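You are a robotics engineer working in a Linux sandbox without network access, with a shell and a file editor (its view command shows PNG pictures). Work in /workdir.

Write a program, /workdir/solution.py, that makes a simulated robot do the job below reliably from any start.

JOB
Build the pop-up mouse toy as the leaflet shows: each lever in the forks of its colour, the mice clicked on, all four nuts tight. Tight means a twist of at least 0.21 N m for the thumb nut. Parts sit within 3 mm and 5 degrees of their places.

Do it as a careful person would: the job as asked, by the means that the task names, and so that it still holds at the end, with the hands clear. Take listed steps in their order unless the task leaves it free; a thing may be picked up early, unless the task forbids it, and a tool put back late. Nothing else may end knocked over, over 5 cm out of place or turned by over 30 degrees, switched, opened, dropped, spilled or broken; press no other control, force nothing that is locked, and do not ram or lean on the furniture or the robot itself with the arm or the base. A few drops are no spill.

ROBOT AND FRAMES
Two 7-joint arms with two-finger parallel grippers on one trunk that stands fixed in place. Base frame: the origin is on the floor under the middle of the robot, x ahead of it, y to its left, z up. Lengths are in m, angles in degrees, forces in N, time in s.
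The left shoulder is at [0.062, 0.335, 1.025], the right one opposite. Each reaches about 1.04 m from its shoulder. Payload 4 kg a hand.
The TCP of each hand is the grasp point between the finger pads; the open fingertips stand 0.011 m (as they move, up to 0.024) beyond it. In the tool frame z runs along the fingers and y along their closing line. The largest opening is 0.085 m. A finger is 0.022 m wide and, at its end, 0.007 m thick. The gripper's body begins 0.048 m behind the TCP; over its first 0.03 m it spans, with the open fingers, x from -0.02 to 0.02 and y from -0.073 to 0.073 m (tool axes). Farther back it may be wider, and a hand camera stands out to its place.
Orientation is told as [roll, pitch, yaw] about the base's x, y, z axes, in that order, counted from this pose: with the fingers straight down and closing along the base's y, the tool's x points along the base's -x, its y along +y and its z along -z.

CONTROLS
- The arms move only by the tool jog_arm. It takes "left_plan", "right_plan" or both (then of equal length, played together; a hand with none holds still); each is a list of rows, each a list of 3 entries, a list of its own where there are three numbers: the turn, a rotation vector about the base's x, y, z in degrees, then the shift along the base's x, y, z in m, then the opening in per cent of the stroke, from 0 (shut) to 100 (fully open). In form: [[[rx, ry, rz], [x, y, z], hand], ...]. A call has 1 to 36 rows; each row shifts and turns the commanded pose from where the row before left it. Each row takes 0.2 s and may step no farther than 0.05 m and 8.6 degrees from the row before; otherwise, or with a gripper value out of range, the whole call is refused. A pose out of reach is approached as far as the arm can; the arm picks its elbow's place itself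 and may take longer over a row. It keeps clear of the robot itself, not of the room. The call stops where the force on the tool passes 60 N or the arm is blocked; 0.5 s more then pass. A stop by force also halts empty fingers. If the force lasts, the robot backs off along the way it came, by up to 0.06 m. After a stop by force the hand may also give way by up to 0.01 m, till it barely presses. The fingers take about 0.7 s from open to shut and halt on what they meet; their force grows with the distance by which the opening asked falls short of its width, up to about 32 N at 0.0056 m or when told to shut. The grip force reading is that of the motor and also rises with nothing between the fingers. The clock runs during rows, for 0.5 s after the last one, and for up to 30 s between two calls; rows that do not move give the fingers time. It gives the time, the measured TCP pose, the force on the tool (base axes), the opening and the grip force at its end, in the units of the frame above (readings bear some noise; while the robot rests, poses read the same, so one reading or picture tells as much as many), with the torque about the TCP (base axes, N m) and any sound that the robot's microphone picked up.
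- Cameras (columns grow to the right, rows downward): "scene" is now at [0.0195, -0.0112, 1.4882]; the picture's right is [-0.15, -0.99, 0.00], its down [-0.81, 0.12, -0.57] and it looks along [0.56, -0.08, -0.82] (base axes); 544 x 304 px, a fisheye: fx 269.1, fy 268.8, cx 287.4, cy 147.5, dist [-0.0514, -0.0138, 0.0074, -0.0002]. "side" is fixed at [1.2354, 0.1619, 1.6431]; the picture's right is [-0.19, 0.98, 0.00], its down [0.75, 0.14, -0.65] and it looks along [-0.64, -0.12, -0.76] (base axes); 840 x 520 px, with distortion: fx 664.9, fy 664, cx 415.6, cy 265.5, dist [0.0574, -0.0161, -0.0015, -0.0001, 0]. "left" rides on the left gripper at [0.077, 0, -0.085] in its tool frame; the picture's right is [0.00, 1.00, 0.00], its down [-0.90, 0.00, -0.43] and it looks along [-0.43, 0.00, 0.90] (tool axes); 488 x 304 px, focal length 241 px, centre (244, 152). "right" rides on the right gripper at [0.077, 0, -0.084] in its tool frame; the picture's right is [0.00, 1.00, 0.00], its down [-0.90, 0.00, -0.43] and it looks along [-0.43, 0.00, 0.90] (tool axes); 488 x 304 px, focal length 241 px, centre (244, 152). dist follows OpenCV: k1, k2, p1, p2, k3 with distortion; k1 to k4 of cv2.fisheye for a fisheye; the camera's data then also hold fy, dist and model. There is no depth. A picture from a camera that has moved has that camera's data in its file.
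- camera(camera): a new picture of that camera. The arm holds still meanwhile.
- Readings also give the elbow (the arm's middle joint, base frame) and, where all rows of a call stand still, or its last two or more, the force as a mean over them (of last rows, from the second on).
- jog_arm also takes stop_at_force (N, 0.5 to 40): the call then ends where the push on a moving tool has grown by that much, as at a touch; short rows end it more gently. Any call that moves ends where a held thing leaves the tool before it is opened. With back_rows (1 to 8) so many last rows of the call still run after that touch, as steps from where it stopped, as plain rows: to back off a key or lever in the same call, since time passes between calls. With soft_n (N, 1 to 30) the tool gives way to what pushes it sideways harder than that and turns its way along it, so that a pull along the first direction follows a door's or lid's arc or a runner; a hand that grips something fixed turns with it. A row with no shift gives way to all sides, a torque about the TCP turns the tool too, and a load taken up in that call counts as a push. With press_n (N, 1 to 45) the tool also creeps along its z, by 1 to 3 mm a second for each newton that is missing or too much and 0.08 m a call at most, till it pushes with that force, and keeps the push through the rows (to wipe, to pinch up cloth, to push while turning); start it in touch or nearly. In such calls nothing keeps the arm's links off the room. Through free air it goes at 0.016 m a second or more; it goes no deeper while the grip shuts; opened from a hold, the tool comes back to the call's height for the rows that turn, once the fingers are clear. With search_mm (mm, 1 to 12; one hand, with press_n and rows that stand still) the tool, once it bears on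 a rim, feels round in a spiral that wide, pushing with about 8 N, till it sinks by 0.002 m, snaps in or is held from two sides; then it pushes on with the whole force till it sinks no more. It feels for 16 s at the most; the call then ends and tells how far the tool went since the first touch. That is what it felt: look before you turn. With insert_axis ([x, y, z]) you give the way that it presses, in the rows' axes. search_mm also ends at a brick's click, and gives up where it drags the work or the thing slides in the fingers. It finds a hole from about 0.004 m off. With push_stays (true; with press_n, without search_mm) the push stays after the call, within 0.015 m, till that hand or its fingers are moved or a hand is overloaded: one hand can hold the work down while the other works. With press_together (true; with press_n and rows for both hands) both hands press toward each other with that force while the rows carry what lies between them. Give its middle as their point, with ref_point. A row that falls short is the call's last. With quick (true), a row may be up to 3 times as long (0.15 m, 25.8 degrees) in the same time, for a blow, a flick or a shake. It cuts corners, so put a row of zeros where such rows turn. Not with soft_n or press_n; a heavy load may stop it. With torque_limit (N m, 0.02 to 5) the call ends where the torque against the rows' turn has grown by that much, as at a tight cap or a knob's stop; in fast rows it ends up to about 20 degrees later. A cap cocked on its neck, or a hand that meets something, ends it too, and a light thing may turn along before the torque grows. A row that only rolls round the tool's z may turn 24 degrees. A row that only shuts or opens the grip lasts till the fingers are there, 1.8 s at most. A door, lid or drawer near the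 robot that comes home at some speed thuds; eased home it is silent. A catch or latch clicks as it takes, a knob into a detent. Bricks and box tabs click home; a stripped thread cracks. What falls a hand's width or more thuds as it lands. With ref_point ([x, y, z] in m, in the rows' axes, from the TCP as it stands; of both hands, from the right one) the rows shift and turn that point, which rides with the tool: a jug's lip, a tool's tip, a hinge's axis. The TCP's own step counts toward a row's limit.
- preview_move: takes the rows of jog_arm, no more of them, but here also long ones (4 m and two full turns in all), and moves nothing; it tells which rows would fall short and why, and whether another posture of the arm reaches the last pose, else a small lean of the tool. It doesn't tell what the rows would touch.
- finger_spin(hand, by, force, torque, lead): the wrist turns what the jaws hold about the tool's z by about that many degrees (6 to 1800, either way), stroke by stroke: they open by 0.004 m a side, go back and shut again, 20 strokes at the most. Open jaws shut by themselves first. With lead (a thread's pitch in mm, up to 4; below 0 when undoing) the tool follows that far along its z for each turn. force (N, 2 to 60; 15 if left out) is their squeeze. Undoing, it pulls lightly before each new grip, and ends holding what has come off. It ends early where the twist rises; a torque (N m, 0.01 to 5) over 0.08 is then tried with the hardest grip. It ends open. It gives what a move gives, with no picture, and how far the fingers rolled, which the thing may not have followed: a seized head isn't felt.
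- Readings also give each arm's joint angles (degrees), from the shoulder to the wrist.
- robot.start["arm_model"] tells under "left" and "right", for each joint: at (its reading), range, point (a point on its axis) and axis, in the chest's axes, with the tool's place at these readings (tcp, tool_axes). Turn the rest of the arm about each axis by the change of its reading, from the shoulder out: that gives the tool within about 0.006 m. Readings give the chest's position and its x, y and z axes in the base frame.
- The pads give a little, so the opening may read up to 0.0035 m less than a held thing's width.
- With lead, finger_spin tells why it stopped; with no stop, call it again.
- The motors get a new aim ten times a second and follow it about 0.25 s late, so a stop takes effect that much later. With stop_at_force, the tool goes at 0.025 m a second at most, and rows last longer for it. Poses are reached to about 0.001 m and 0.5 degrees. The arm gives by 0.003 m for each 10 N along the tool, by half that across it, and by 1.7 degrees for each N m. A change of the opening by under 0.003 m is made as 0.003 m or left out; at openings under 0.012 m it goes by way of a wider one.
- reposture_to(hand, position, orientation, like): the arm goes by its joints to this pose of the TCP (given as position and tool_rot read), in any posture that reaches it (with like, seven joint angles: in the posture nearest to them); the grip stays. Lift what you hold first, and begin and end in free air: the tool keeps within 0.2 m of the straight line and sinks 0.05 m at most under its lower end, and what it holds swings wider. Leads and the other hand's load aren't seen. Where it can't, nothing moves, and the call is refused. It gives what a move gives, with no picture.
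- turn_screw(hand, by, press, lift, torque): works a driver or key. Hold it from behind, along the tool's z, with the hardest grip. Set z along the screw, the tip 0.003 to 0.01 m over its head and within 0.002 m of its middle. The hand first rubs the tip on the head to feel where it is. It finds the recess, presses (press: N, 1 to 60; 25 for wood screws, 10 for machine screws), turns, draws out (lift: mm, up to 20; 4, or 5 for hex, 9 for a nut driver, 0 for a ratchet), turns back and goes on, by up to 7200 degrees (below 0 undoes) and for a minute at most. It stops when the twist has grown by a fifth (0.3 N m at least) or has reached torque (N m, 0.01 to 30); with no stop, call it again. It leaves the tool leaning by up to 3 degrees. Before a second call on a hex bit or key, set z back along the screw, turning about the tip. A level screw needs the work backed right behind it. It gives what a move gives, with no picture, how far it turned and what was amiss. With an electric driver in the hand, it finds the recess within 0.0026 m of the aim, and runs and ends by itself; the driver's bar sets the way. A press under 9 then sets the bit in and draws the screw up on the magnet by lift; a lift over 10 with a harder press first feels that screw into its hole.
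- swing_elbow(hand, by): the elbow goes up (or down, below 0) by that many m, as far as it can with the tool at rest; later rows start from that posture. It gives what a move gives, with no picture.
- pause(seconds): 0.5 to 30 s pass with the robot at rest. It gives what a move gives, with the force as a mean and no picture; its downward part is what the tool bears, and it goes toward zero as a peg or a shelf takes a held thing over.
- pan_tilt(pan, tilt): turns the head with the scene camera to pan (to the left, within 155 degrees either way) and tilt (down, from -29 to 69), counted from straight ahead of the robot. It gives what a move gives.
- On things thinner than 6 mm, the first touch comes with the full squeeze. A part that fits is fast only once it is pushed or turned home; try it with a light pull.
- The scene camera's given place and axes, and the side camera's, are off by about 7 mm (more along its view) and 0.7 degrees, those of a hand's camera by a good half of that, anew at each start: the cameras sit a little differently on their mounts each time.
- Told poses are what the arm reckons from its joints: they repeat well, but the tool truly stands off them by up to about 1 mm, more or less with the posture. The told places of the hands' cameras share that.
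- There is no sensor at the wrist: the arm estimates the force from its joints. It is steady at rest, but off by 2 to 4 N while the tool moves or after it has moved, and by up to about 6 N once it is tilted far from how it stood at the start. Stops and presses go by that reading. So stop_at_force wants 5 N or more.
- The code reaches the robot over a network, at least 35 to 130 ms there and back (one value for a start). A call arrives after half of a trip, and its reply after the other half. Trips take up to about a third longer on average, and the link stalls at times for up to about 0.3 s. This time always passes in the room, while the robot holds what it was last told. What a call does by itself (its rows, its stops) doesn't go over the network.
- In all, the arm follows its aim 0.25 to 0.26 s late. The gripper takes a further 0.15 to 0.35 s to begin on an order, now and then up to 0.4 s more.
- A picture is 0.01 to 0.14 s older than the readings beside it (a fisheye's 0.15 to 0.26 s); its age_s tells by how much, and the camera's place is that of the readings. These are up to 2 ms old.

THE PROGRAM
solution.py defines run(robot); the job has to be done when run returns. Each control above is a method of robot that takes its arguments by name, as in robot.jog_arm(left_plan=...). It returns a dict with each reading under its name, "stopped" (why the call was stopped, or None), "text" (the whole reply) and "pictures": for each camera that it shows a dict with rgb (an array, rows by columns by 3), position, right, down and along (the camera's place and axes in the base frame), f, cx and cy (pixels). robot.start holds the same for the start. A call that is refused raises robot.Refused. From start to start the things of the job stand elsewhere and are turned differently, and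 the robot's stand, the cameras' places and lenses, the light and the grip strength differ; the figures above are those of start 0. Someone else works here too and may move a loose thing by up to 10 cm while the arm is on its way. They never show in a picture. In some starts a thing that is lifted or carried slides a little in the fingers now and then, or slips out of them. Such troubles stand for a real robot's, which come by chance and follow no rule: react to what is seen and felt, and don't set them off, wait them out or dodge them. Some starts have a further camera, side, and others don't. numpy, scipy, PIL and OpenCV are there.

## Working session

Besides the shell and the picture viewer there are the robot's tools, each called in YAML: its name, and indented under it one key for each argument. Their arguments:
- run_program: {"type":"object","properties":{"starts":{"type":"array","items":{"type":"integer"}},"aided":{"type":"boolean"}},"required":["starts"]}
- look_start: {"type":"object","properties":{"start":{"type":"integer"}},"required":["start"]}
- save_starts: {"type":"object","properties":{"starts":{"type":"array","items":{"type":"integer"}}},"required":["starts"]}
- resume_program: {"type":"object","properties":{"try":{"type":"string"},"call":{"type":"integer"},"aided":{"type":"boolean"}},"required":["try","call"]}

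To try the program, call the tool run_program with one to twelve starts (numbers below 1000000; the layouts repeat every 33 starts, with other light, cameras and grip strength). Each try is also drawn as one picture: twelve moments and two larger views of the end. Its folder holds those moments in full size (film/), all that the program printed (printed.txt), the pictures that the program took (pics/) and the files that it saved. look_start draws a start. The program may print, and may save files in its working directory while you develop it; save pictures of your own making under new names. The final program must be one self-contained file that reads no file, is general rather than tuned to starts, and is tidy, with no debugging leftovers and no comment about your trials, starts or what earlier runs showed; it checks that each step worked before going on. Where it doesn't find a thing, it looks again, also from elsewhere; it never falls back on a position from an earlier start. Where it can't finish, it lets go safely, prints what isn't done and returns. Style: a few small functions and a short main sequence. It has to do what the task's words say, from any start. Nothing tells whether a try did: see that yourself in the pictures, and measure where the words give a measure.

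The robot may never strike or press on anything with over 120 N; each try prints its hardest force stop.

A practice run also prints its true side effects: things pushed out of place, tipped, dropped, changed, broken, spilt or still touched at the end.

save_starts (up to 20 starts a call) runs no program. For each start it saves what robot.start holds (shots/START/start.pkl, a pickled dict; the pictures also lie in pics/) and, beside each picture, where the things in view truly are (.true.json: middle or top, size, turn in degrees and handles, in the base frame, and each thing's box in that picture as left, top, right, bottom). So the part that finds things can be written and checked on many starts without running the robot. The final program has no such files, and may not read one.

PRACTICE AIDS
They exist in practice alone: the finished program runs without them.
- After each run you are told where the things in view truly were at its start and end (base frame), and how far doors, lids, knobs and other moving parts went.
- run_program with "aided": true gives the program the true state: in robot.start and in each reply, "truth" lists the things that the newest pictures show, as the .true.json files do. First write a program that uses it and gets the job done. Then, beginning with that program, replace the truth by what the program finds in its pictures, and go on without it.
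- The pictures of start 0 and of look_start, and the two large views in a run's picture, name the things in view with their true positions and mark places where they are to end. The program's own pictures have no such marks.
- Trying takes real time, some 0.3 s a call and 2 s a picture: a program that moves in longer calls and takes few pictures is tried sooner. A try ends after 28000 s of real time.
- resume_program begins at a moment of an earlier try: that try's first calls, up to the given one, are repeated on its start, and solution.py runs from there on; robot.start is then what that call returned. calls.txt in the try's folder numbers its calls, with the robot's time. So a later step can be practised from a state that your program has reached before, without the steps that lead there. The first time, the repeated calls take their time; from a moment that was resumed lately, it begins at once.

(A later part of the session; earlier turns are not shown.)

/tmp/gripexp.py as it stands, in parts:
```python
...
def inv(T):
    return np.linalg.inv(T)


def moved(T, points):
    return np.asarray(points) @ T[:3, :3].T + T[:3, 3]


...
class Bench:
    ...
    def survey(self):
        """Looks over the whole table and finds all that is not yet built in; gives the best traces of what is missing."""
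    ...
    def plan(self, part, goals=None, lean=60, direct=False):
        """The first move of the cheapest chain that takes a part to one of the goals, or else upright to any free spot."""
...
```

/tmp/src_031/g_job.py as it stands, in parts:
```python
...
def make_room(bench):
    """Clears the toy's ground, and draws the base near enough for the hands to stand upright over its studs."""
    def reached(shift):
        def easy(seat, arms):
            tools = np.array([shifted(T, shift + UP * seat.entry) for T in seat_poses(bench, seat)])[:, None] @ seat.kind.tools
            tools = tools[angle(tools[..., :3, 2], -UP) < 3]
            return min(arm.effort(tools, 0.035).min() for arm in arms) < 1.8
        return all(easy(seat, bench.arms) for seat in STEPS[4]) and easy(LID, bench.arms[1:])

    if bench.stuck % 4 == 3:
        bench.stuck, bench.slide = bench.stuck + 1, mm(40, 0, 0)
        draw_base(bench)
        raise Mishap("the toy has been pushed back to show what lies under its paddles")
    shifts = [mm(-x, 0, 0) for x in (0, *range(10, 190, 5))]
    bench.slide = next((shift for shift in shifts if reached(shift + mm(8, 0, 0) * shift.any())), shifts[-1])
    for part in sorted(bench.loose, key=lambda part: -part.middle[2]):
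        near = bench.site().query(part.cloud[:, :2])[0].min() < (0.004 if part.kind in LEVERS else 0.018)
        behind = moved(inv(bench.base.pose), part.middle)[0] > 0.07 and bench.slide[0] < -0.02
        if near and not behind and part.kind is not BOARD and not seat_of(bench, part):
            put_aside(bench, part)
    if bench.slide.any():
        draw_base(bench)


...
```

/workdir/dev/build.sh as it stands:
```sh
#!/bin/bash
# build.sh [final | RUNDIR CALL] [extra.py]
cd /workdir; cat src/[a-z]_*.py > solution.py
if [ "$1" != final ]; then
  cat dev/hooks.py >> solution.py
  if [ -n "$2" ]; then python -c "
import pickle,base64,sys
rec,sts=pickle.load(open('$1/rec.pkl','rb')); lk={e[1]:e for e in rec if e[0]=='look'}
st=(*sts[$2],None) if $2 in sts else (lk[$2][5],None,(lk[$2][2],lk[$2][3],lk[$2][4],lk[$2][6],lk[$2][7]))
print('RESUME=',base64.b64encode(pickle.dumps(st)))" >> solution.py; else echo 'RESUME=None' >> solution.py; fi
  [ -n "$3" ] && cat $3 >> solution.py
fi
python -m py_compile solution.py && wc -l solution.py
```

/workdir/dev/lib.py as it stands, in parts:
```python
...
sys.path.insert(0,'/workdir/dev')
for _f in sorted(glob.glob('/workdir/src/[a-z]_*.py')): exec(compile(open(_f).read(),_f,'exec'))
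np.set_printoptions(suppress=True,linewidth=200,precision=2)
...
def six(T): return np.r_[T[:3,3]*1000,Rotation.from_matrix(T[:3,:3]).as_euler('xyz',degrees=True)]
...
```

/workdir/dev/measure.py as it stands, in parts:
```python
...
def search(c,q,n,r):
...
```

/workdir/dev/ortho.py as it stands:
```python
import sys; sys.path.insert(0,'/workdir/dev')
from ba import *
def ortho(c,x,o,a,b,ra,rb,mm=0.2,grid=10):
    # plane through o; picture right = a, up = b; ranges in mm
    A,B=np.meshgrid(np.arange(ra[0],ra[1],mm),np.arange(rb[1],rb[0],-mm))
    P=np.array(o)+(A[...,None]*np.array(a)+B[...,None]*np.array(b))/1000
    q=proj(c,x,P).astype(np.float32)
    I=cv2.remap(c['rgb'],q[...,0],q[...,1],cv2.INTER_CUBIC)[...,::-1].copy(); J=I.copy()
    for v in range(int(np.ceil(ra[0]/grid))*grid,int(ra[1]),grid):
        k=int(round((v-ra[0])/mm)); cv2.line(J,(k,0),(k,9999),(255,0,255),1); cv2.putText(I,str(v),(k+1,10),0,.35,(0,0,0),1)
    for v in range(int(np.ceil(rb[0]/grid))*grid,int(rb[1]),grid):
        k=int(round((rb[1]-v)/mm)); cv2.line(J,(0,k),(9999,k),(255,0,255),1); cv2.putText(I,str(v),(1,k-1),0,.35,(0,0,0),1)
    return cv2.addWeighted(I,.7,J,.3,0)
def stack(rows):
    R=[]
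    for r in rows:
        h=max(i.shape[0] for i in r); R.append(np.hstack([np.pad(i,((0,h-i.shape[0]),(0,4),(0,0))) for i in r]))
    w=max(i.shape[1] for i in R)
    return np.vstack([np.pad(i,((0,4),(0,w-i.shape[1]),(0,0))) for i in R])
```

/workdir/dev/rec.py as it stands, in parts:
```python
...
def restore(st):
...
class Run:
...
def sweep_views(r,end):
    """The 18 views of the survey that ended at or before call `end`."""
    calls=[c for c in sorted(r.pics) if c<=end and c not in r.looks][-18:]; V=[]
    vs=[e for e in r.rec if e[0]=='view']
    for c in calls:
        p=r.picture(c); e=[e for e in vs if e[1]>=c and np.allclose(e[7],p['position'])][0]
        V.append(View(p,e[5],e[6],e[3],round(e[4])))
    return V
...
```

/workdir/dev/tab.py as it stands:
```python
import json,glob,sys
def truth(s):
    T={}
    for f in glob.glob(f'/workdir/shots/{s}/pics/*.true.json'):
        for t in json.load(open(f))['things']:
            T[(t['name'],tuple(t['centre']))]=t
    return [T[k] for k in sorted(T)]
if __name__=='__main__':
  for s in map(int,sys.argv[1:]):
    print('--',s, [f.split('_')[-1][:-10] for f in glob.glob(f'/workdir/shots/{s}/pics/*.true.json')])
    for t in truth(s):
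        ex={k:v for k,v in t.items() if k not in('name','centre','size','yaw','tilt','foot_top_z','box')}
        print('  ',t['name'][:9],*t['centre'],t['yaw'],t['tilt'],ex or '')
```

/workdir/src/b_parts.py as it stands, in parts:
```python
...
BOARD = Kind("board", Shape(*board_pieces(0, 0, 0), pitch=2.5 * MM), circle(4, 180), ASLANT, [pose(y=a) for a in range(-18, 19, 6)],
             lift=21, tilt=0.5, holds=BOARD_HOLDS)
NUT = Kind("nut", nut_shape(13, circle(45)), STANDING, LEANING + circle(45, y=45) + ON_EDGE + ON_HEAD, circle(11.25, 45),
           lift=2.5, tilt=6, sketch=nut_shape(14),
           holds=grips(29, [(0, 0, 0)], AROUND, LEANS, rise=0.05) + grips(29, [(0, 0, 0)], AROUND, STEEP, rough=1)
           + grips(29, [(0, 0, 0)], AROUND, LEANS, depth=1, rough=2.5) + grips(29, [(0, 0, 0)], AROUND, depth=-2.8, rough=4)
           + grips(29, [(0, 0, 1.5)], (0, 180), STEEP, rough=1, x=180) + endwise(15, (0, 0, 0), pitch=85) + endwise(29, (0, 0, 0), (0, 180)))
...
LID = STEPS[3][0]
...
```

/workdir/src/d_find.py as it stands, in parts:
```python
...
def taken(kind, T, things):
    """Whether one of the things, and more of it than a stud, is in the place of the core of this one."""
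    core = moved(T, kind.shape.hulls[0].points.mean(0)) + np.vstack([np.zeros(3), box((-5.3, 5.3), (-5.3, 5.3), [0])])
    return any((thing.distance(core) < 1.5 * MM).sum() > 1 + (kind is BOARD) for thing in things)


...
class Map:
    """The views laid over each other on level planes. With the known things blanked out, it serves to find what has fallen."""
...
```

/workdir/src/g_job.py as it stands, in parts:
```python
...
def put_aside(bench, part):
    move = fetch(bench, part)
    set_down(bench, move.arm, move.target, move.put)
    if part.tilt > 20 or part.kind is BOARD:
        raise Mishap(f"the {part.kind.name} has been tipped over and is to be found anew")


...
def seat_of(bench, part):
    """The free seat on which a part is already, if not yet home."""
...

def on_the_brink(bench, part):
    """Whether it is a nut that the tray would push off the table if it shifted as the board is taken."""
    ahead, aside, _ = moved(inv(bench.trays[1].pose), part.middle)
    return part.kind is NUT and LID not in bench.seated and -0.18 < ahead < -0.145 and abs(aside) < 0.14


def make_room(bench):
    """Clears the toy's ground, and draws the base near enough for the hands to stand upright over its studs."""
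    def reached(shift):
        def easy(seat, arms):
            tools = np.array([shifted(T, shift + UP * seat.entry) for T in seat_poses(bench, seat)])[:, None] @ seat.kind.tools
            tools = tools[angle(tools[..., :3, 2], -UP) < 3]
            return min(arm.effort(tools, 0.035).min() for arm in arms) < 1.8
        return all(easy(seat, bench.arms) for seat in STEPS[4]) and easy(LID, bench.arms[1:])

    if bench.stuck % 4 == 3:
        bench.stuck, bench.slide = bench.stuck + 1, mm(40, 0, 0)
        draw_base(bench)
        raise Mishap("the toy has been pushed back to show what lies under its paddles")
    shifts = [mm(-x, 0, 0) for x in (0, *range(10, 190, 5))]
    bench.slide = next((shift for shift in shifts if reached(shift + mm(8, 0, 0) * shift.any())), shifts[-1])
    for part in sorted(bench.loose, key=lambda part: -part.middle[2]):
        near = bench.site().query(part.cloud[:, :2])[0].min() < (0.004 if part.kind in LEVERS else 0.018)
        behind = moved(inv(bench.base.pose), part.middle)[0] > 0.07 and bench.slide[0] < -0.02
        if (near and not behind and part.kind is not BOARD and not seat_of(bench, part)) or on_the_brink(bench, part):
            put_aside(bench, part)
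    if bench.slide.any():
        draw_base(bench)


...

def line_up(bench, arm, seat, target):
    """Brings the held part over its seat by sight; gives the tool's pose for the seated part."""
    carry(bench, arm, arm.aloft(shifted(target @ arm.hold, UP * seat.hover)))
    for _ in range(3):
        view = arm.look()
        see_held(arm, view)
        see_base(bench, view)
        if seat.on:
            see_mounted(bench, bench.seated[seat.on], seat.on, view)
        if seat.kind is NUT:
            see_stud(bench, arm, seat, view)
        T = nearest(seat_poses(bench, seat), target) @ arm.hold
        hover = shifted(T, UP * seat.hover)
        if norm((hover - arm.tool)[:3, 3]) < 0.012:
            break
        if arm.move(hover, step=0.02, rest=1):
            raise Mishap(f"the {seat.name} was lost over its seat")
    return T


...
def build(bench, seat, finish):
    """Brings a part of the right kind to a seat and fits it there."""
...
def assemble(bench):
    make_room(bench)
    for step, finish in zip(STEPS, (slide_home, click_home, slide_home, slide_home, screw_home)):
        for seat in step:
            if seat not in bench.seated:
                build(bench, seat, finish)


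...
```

```bash
cd /workdir; export OMP_NUM_THREADS=1 OPENBLAS_NUM_THREADS=1; python - <<'E'
import sys; sys.path.insert(0,'/workdir/dev'); from ed import sub
f='src/g_job.py'
sub(f,'''        if (near and not behind and part.kind is not BOARD and not seat_of(bench, part)) or on_the_brink(bench, part):
''','''        if near and not behind and part.kind is not BOARD and not seat_of(bench, part):
''')
sub(f,'''def on_the_brink(bench, part):
    """Whether it is a nut that the tray would push off the table if it shifted as the board is taken."""
    ahead, aside, _ = moved(inv(bench.trays[1].pose), part.middle)
    return part.kind is NUT and LID not in bench.seated and -0.18 < ahead < -0.145 and abs(aside) < 0.14


''','')
sub(f,'''def line_up(bench, arm, seat, target):''','''def clear_brink(bench):
    """Moves in the nuts that the light tray would push off the table if it shifted as the board is taken."""
    for part in bench.loose:
        ahead, aside, _ = moved(inv(bench.trays[1].pose), part.middle)
        if part.kind is NUT and -0.18 < ahead < -0.145 and abs(aside) < 0.14:
            put_aside(bench, part)


def line_up(bench, arm, seat, target):''')
sub(f,'''        for seat in step:
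            if seat not in bench.seated:
                build(bench, seat, finish)
''','''        for seat in [seat for seat in step if seat not in bench.seated]:
            if seat is LID:
                clear_brink(bench)
            build(bench, seat, finish)
''')
E
cd dev; cat > t4.py <<'E'
from rec import *
import re
for d in sorted(glob.glob('../runs/02[56]_*')+glob.glob('../runs/03[01]_*')):
    d=os.path.basename(d)
    try: r=Run(d)
    except Exception: continue
    m=re.search(r'== cheese board \(state at call (\d+)',open(r.dir+'/log.txt').read())
    if not m: continue
    b=restore(r.states[int(m[1])][0])
    def pa(b,p):
        try: m=b.plan(p); print(d,six(p.pose).round(),m.arm.side,m.width,six(m.pick).round(),six(m.target).round(),m.final)
        except Mishap as e: print(d,six(p.pose),e)
    lib.put_aside=pa; clear_brink(b)
E
python t4.py
```

```text
025_start153 [ 399. -291.  757.   -1.   -1.   10.] right 29 [ 399. -291.  776.  179.   -1.   -5.] [ 468. -224.  763.    0.    0.   60.] True
025_start153 [ 405. -357.  759.  -19.    3.   97.] right 29 [ 402. -363.  782. -165.    8.  -49.] [ 492. -332.  763.    0.    0.  150.] True
025_start157 [ 436. -378.  757.    0.    2.   32.] right 29 [ 436. -378.  777.  180.    2.   17.] [ 520. -376.  763.    0.    0.    0.] True
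025_start158 [ 449. -322.  757.   -8.    1.   -3.] right 29 [ 449. -320.  776.  172.    1.   -3.] [ 520. -372.  763.    0.    0.    0.] True
026_start159 [ 490. -326.  757.    1.    1.   18.] right 29 [ 490. -326.  777. -179.    1.   18.] [ 568. -372.  763.    0.    0.    0.] True
026_start160 [ 490. -339.  758.    0.    1.   43.] right 29 [ 490. -339.  777.  180.    1.   13.] [ 568. -280.  763.    0.    0.    0.] True
026_start160 [ 489. -270.  758.    0.    1.   70.] right 29 [ 490. -270.  777.  179.    1.   10.] [ 568. -280.  763.    0.    0.   30.] True
026_start163 [ 548. -124.  759.  -15.    6.  115.] right 29 [ 546. -125.  779. -178.   -6.   -4.] [ 612. -180.  763.    0.    0.  180.] True
026_start164 [ 555. -195.  760.  -18.  -14.   53.] right 29 [ 550. -195.  783.  178.  -13.    5.] [ 652. -312.  763.    0.    0.   60.] True
026_start178 [ 440. -306.  758.    1.    1.   49.] right 29 [ 440. -306.  778. -180.    1.    4.] [ 520. -320.  763.    0.    0.   60.] True
026_start179 [ 448. -367.  757.   -0.    2.   64.] right 29 [ 448. -366.  776.  179.    1.    4.] [ 520. -376.  763.    0.    0.   60.] True
030_start202 [ 395. -278.  757.    1.   -1.  -19.] right 29 [ 394. -278.  776. -179.   -1.   -4.] [ 468. -304.  763.    0.    0.  -30.] True
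030_start204 [ 534. -346.  757.   -0.    2.   12.] right 29 [ 534. -346.  776.  180.    2.   12.] [ 616. -288.  763.    0.    0.   30.] True
030_start204 [ 540. -204.  757.   -2.   -1.   21.] right 29 [ 539. -204.  777.  178.   -2.    6.] [ 616. -252.  763.    0.    0.    0.] True
030_start205 [ 500. -241.  758.  -10.  -19.   28.] right 29 [ 496. -242.  778. -178.  -11.   -3.] [ 576. -220.  763.    0.    0.    0.] True
030_start205 [ 486. -348.  757.    1.    2.   11.] right 29 [ 487. -348.  776. -179.    2.   11.] [ 568. -276.  763.    0.    0.   30.] True
030_start206 [ 541. -252.  758.   -1.   -0.  -28.] right 29 [ 541. -251.  777.  179.    0.    2.] [ 616. -276.  763.    0.    0.  -60.] True
031_start208 [ 389. -301.  758.    2.    0.   -1.] right 29 [ 389. -302.  777. -178.   -0.   14.] [ 440. -172.  758.    0.    0.    0.] True
031_start209 [ 455. -266.  760.  -17.  -15.   46.] right 29 [ 450. -259.  783.  160.    9.   54.] [ 508. -268.  763.    0.    0.  -30.] True
031_start210 [ 481. -366.  757.    0.   -1.   91.] right 29 [ 481. -367.  777. -179.   -1.   31.] [ 572. -312.  763.    0.    0.   60.] True
031_start211 [ 441. -306.  756.   -3.   -2.   51.] right 29 [ 440. -306.  776.  179.   -3.    6.] [ 520. -320.  763.    0.    0.   30.] True
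031_start212 [ 446. -367.  758.   -1.   -0.   63.] right 29 [ 446. -367.  777.  180.   -1.    3.] [ 516. -376.  763.    0.    0.   30.] True
031_start213 [ 504. -276.  760.  -15.  -15.   40.] right 29 [ 498. -272.  782.  162.   -1.   51.] [ 588. -196.  763.    0.    0.    0.] True
```

```bash
cd /workdir/dev; export OMP_NUM_THREADS=1 OPENBLAS_NUM_THREADS=1; sed -i "s#glob.glob('/workdir/src/\[a-z\]_\*.py')#glob.glob(os.environ.get('SRC','/workdir/src')+'/[a-z]_*.py')#" lib.py; SRC=/tmp/src_031 timeout 570 python t5.py later ../runs/029_start166; sleep 150; cat /tmp/a.txt
```

```text
029_start166 221 55s 839 0 ['white lever'] []
029_start166 330 32s 839 0 ['mouse'] ['mouse [ 1. -3.  7.] 0.51']
029_start166 436 38s 839 1 ['mouse'] []
031_start208 44 56s 298 0  []
031_start209 44 50s 298 0  []
031_start210 44 51s 298 0  []
031_start211 44 54s 298 0  []
031_start212 44 51s 298 0  []
031_start213 44 50s 298 0  []
030_start202 48 50s 298 0  []
030_start203 50 50s 298 0  []
030_start204 50 53s 298 0  ['mouse [-1.  0. -4.] 0.62']
030_start205 51 50s 298 0  []
```

```bash
cd /workdir/dev; export OMP_NUM_THREADS=1 OPENBLAS_NUM_THREADS=1; cat > t6.py <<'E'
from rec import *
cv2.setNumThreads(1)
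r=Run(sys.argv[1])
h=Map.examine
def g(s,kind,guesses,known):
    t=h(s,kind,guesses,known)
    if s.fallen: print('  ',kind.name,six(guesses[0]).round(),[int(G[2,3]*1000) for G in guesses[:8]],'->',round(float(t.score),2),six(t.pose).round())
    return t
Map.examine=g
for c in map(int,sys.argv[2:]):
    b=restore(r.states[max(k for k in r.states if k<c)][0]); V=sweep_views(r,c)
    b.arms[0].sweep=lambda s:V; b.arms[1].sweep=lambda s:[]; b.use=lambda a:0; b.survey()
E
(SRC=/tmp/src_031 python t6.py 029_start166 221 330 > /tmp/a.txt &) ; python t6.py 029_start166 221 330; sleep 8; echo OLD; cat /tmp/a.txt
```

```text
   white lever [617.  76. 758.   0.   0. -12.] [758, 770, 758, 758, 758, 769, 769, 769] -> 0.62 [630.  77. 783. 175.  -2. -10.]
   white lever [ 512.  583.  769.    0.    0. -102.] [769, 769, 758, 785, 758, 769, 785, 758] -> 0.41 [519. 580. 768. 101.   0. -90.]
   white lever [632.  95. 798.   0. -12.  -6.] [797, 797, 797, 805, 797, 797, 821, 805] -> 0.59 [624. 103. 786. 178. -14. -10.]
   white lever [565. 606. 769.   0.   0.   0.] [769, 805, 769, 817, 805, 785, 801, 801] -> 0.0 [567. 610. 770. -78.   0.  -0.]
   white lever [506. 497. 769.   0.   0.  90.] [769, 758, 785, 758, 758, 769, 769, 770] -> 0.46 [ 517.  491.  769. -108.   -1.   88.]
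   white lever [ 561.   39.  758.    0.    0. -108.] [758, 758, 758, 758, 758, 758, 805, 805] -> 0.39 [ 553.   35.  760.   96.    6. -119.]
   white lever [603.  87. 775.   0.  12.  -6.] [774, 805, 797, 785, 797, 785, 758, 769] -> 0.44 [ 615.   81.  790. -107.   15.  -14.]
   mouse [ 889. -119.  753.    0.    0.    0.] [753, 764, 765, 765, 765, 765, 765, 770] -> 0.51 [ 882. -115.  759.  -66.   30.  -87.]
   mouse [ 923. -127.  764.    0.    0.    0.] [764, 776, 753, 776, 765, 765, 776, 776] -> 0.4 [ 914. -126.  788.    3.    9.   -0.]
   mouse [ 885. -101.  800.    0.    0.    0.] [800, 797, 812, 812, 780, 812, 792, 781] -> 0.48 [ 887. -120.  775.  130.   24. -177.]
   mouse [ 783. -263.  764.    0.    0.    0.] [764, 776, 753, 776, 776, 776, 776, 776] -> 0.52 [ 779. -250.  769.  115.  -66.   -5.]
   mouse [ 781. -281.  780.    0.    0.    0.] [780, 792, 792, 792, 797, 792, 792, 792] -> 0.43 [ 781. -251.  768.  -98.  -82. -169.]
   mouse [417. 369. 753.   0.   0.   0.] [753, 765, 765, 765, 764, 765, 765, 765] -> 0.32 [ 418.  379.  758.  -75.   35. -172.]
   mouse [417. 547. 764.   0.   0.   0.] [764, 753, 780, 792, 776, 776, 765, 776] -> 0.14 [ 420.  534.  787.  140.   32. -147.]
OLD
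   white lever [629.  80. 785.   0.   0. -12.] [785, 785, 785, 785, 785, 785, 785, 797] -> 0.66 [630.  78. 782.  -0.  -3. -11.]
   white lever [511. 583. 769.   0.   0. -96.] [769, 769, 758, 785, 769, 758, 758, 785] -> 0.41 [519. 580. 768. 101.   0. -90.]
   white lever [565. 606. 769.   0.   0.   0.] [769, 805, 817, 769, 785, 805, 801, 817] -> 0.0 [567. 610. 770. -78.   0.  -0.]
   white lever [506. 497. 769.   0.   0.  90.] [769, 758, 785, 769, 758, 758, 769, 770] -> 0.46 [ 517.  491.  769. -108.   -1.   88.]
   white lever [560. 125. 758.   0.   0. 102.] [758, 758, 758, 758, 769, 770, 770, 769] -> 0.41 [566. 128. 764. 100.   1. 114.]
   white lever [649.  77. 785.   0.   0. -18.] [785, 785, 805, 774, 805, 785, 785, 785] -> 0.65 [630.  77. 783. 170.  -2. -10.]
   white lever [ 561.   39.  758.    0.    0. -108.] [758, 758, 758, 758, 758, 805, 758, 805] -> 0.39 [ 554.   36.  765. -113.   10. -114.]
   mouse [ 889. -119.  753.    0.    0.    0.] [753, 764, 765, 765, 765, 765, 765, 770] -> 0.51 [ 882. -115.  759.  -66.   30.  -87.]
   mouse [ 925. -127.  764.    0.    0.    0.] [764, 776, 753, 776, 776, 765, 770, 776] -> 0.46 [ 906. -129.  765. -106.  -40.  -21.]
   mouse [ 885. -101.  800.    0.    0.    0.] [800, 797, 812, 792, 780, 812, 781, 812] -> 0.48 [ 887. -120.  775.  130.   24. -177.]
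   mouse [ 907. -125.  753.    0.    0.    0.] [753, 764, 780, 765, 765, 776, 797, 781] -> 0.33 [ 901. -135.  773. -104.  -21.  -28.]
   mouse [ 781. -281.  780.    0.    0.    0.] [780, 792, 792, 797, 792, 792, 792, 792] -> 0.43 [ 781. -251.  768.  -98.  -82. -169.]
   mouse [ 885. -137.  764.    0.    0.    0.] [764, 753, 776, 776, 828, 776, 765, 840] -> 0.51 [ 881. -114.  765.  -75.   -2. -100.]
   mouse [417. 369. 753.   0.   0.   0.] [753, 765, 765, 765, 764, 765, 765, 765] -> 0.32 [ 418.  379.  758.  -75.   35. -172.]
```

```bash
cd /workdir; rm -rf /tmp/src_035; cp -r src /tmp/src_035; dev/build.sh; df -h /workdir | tail -1
```

```text
1907 solution.py
/dev/vda        252G  4.0G   78G   5% /
```

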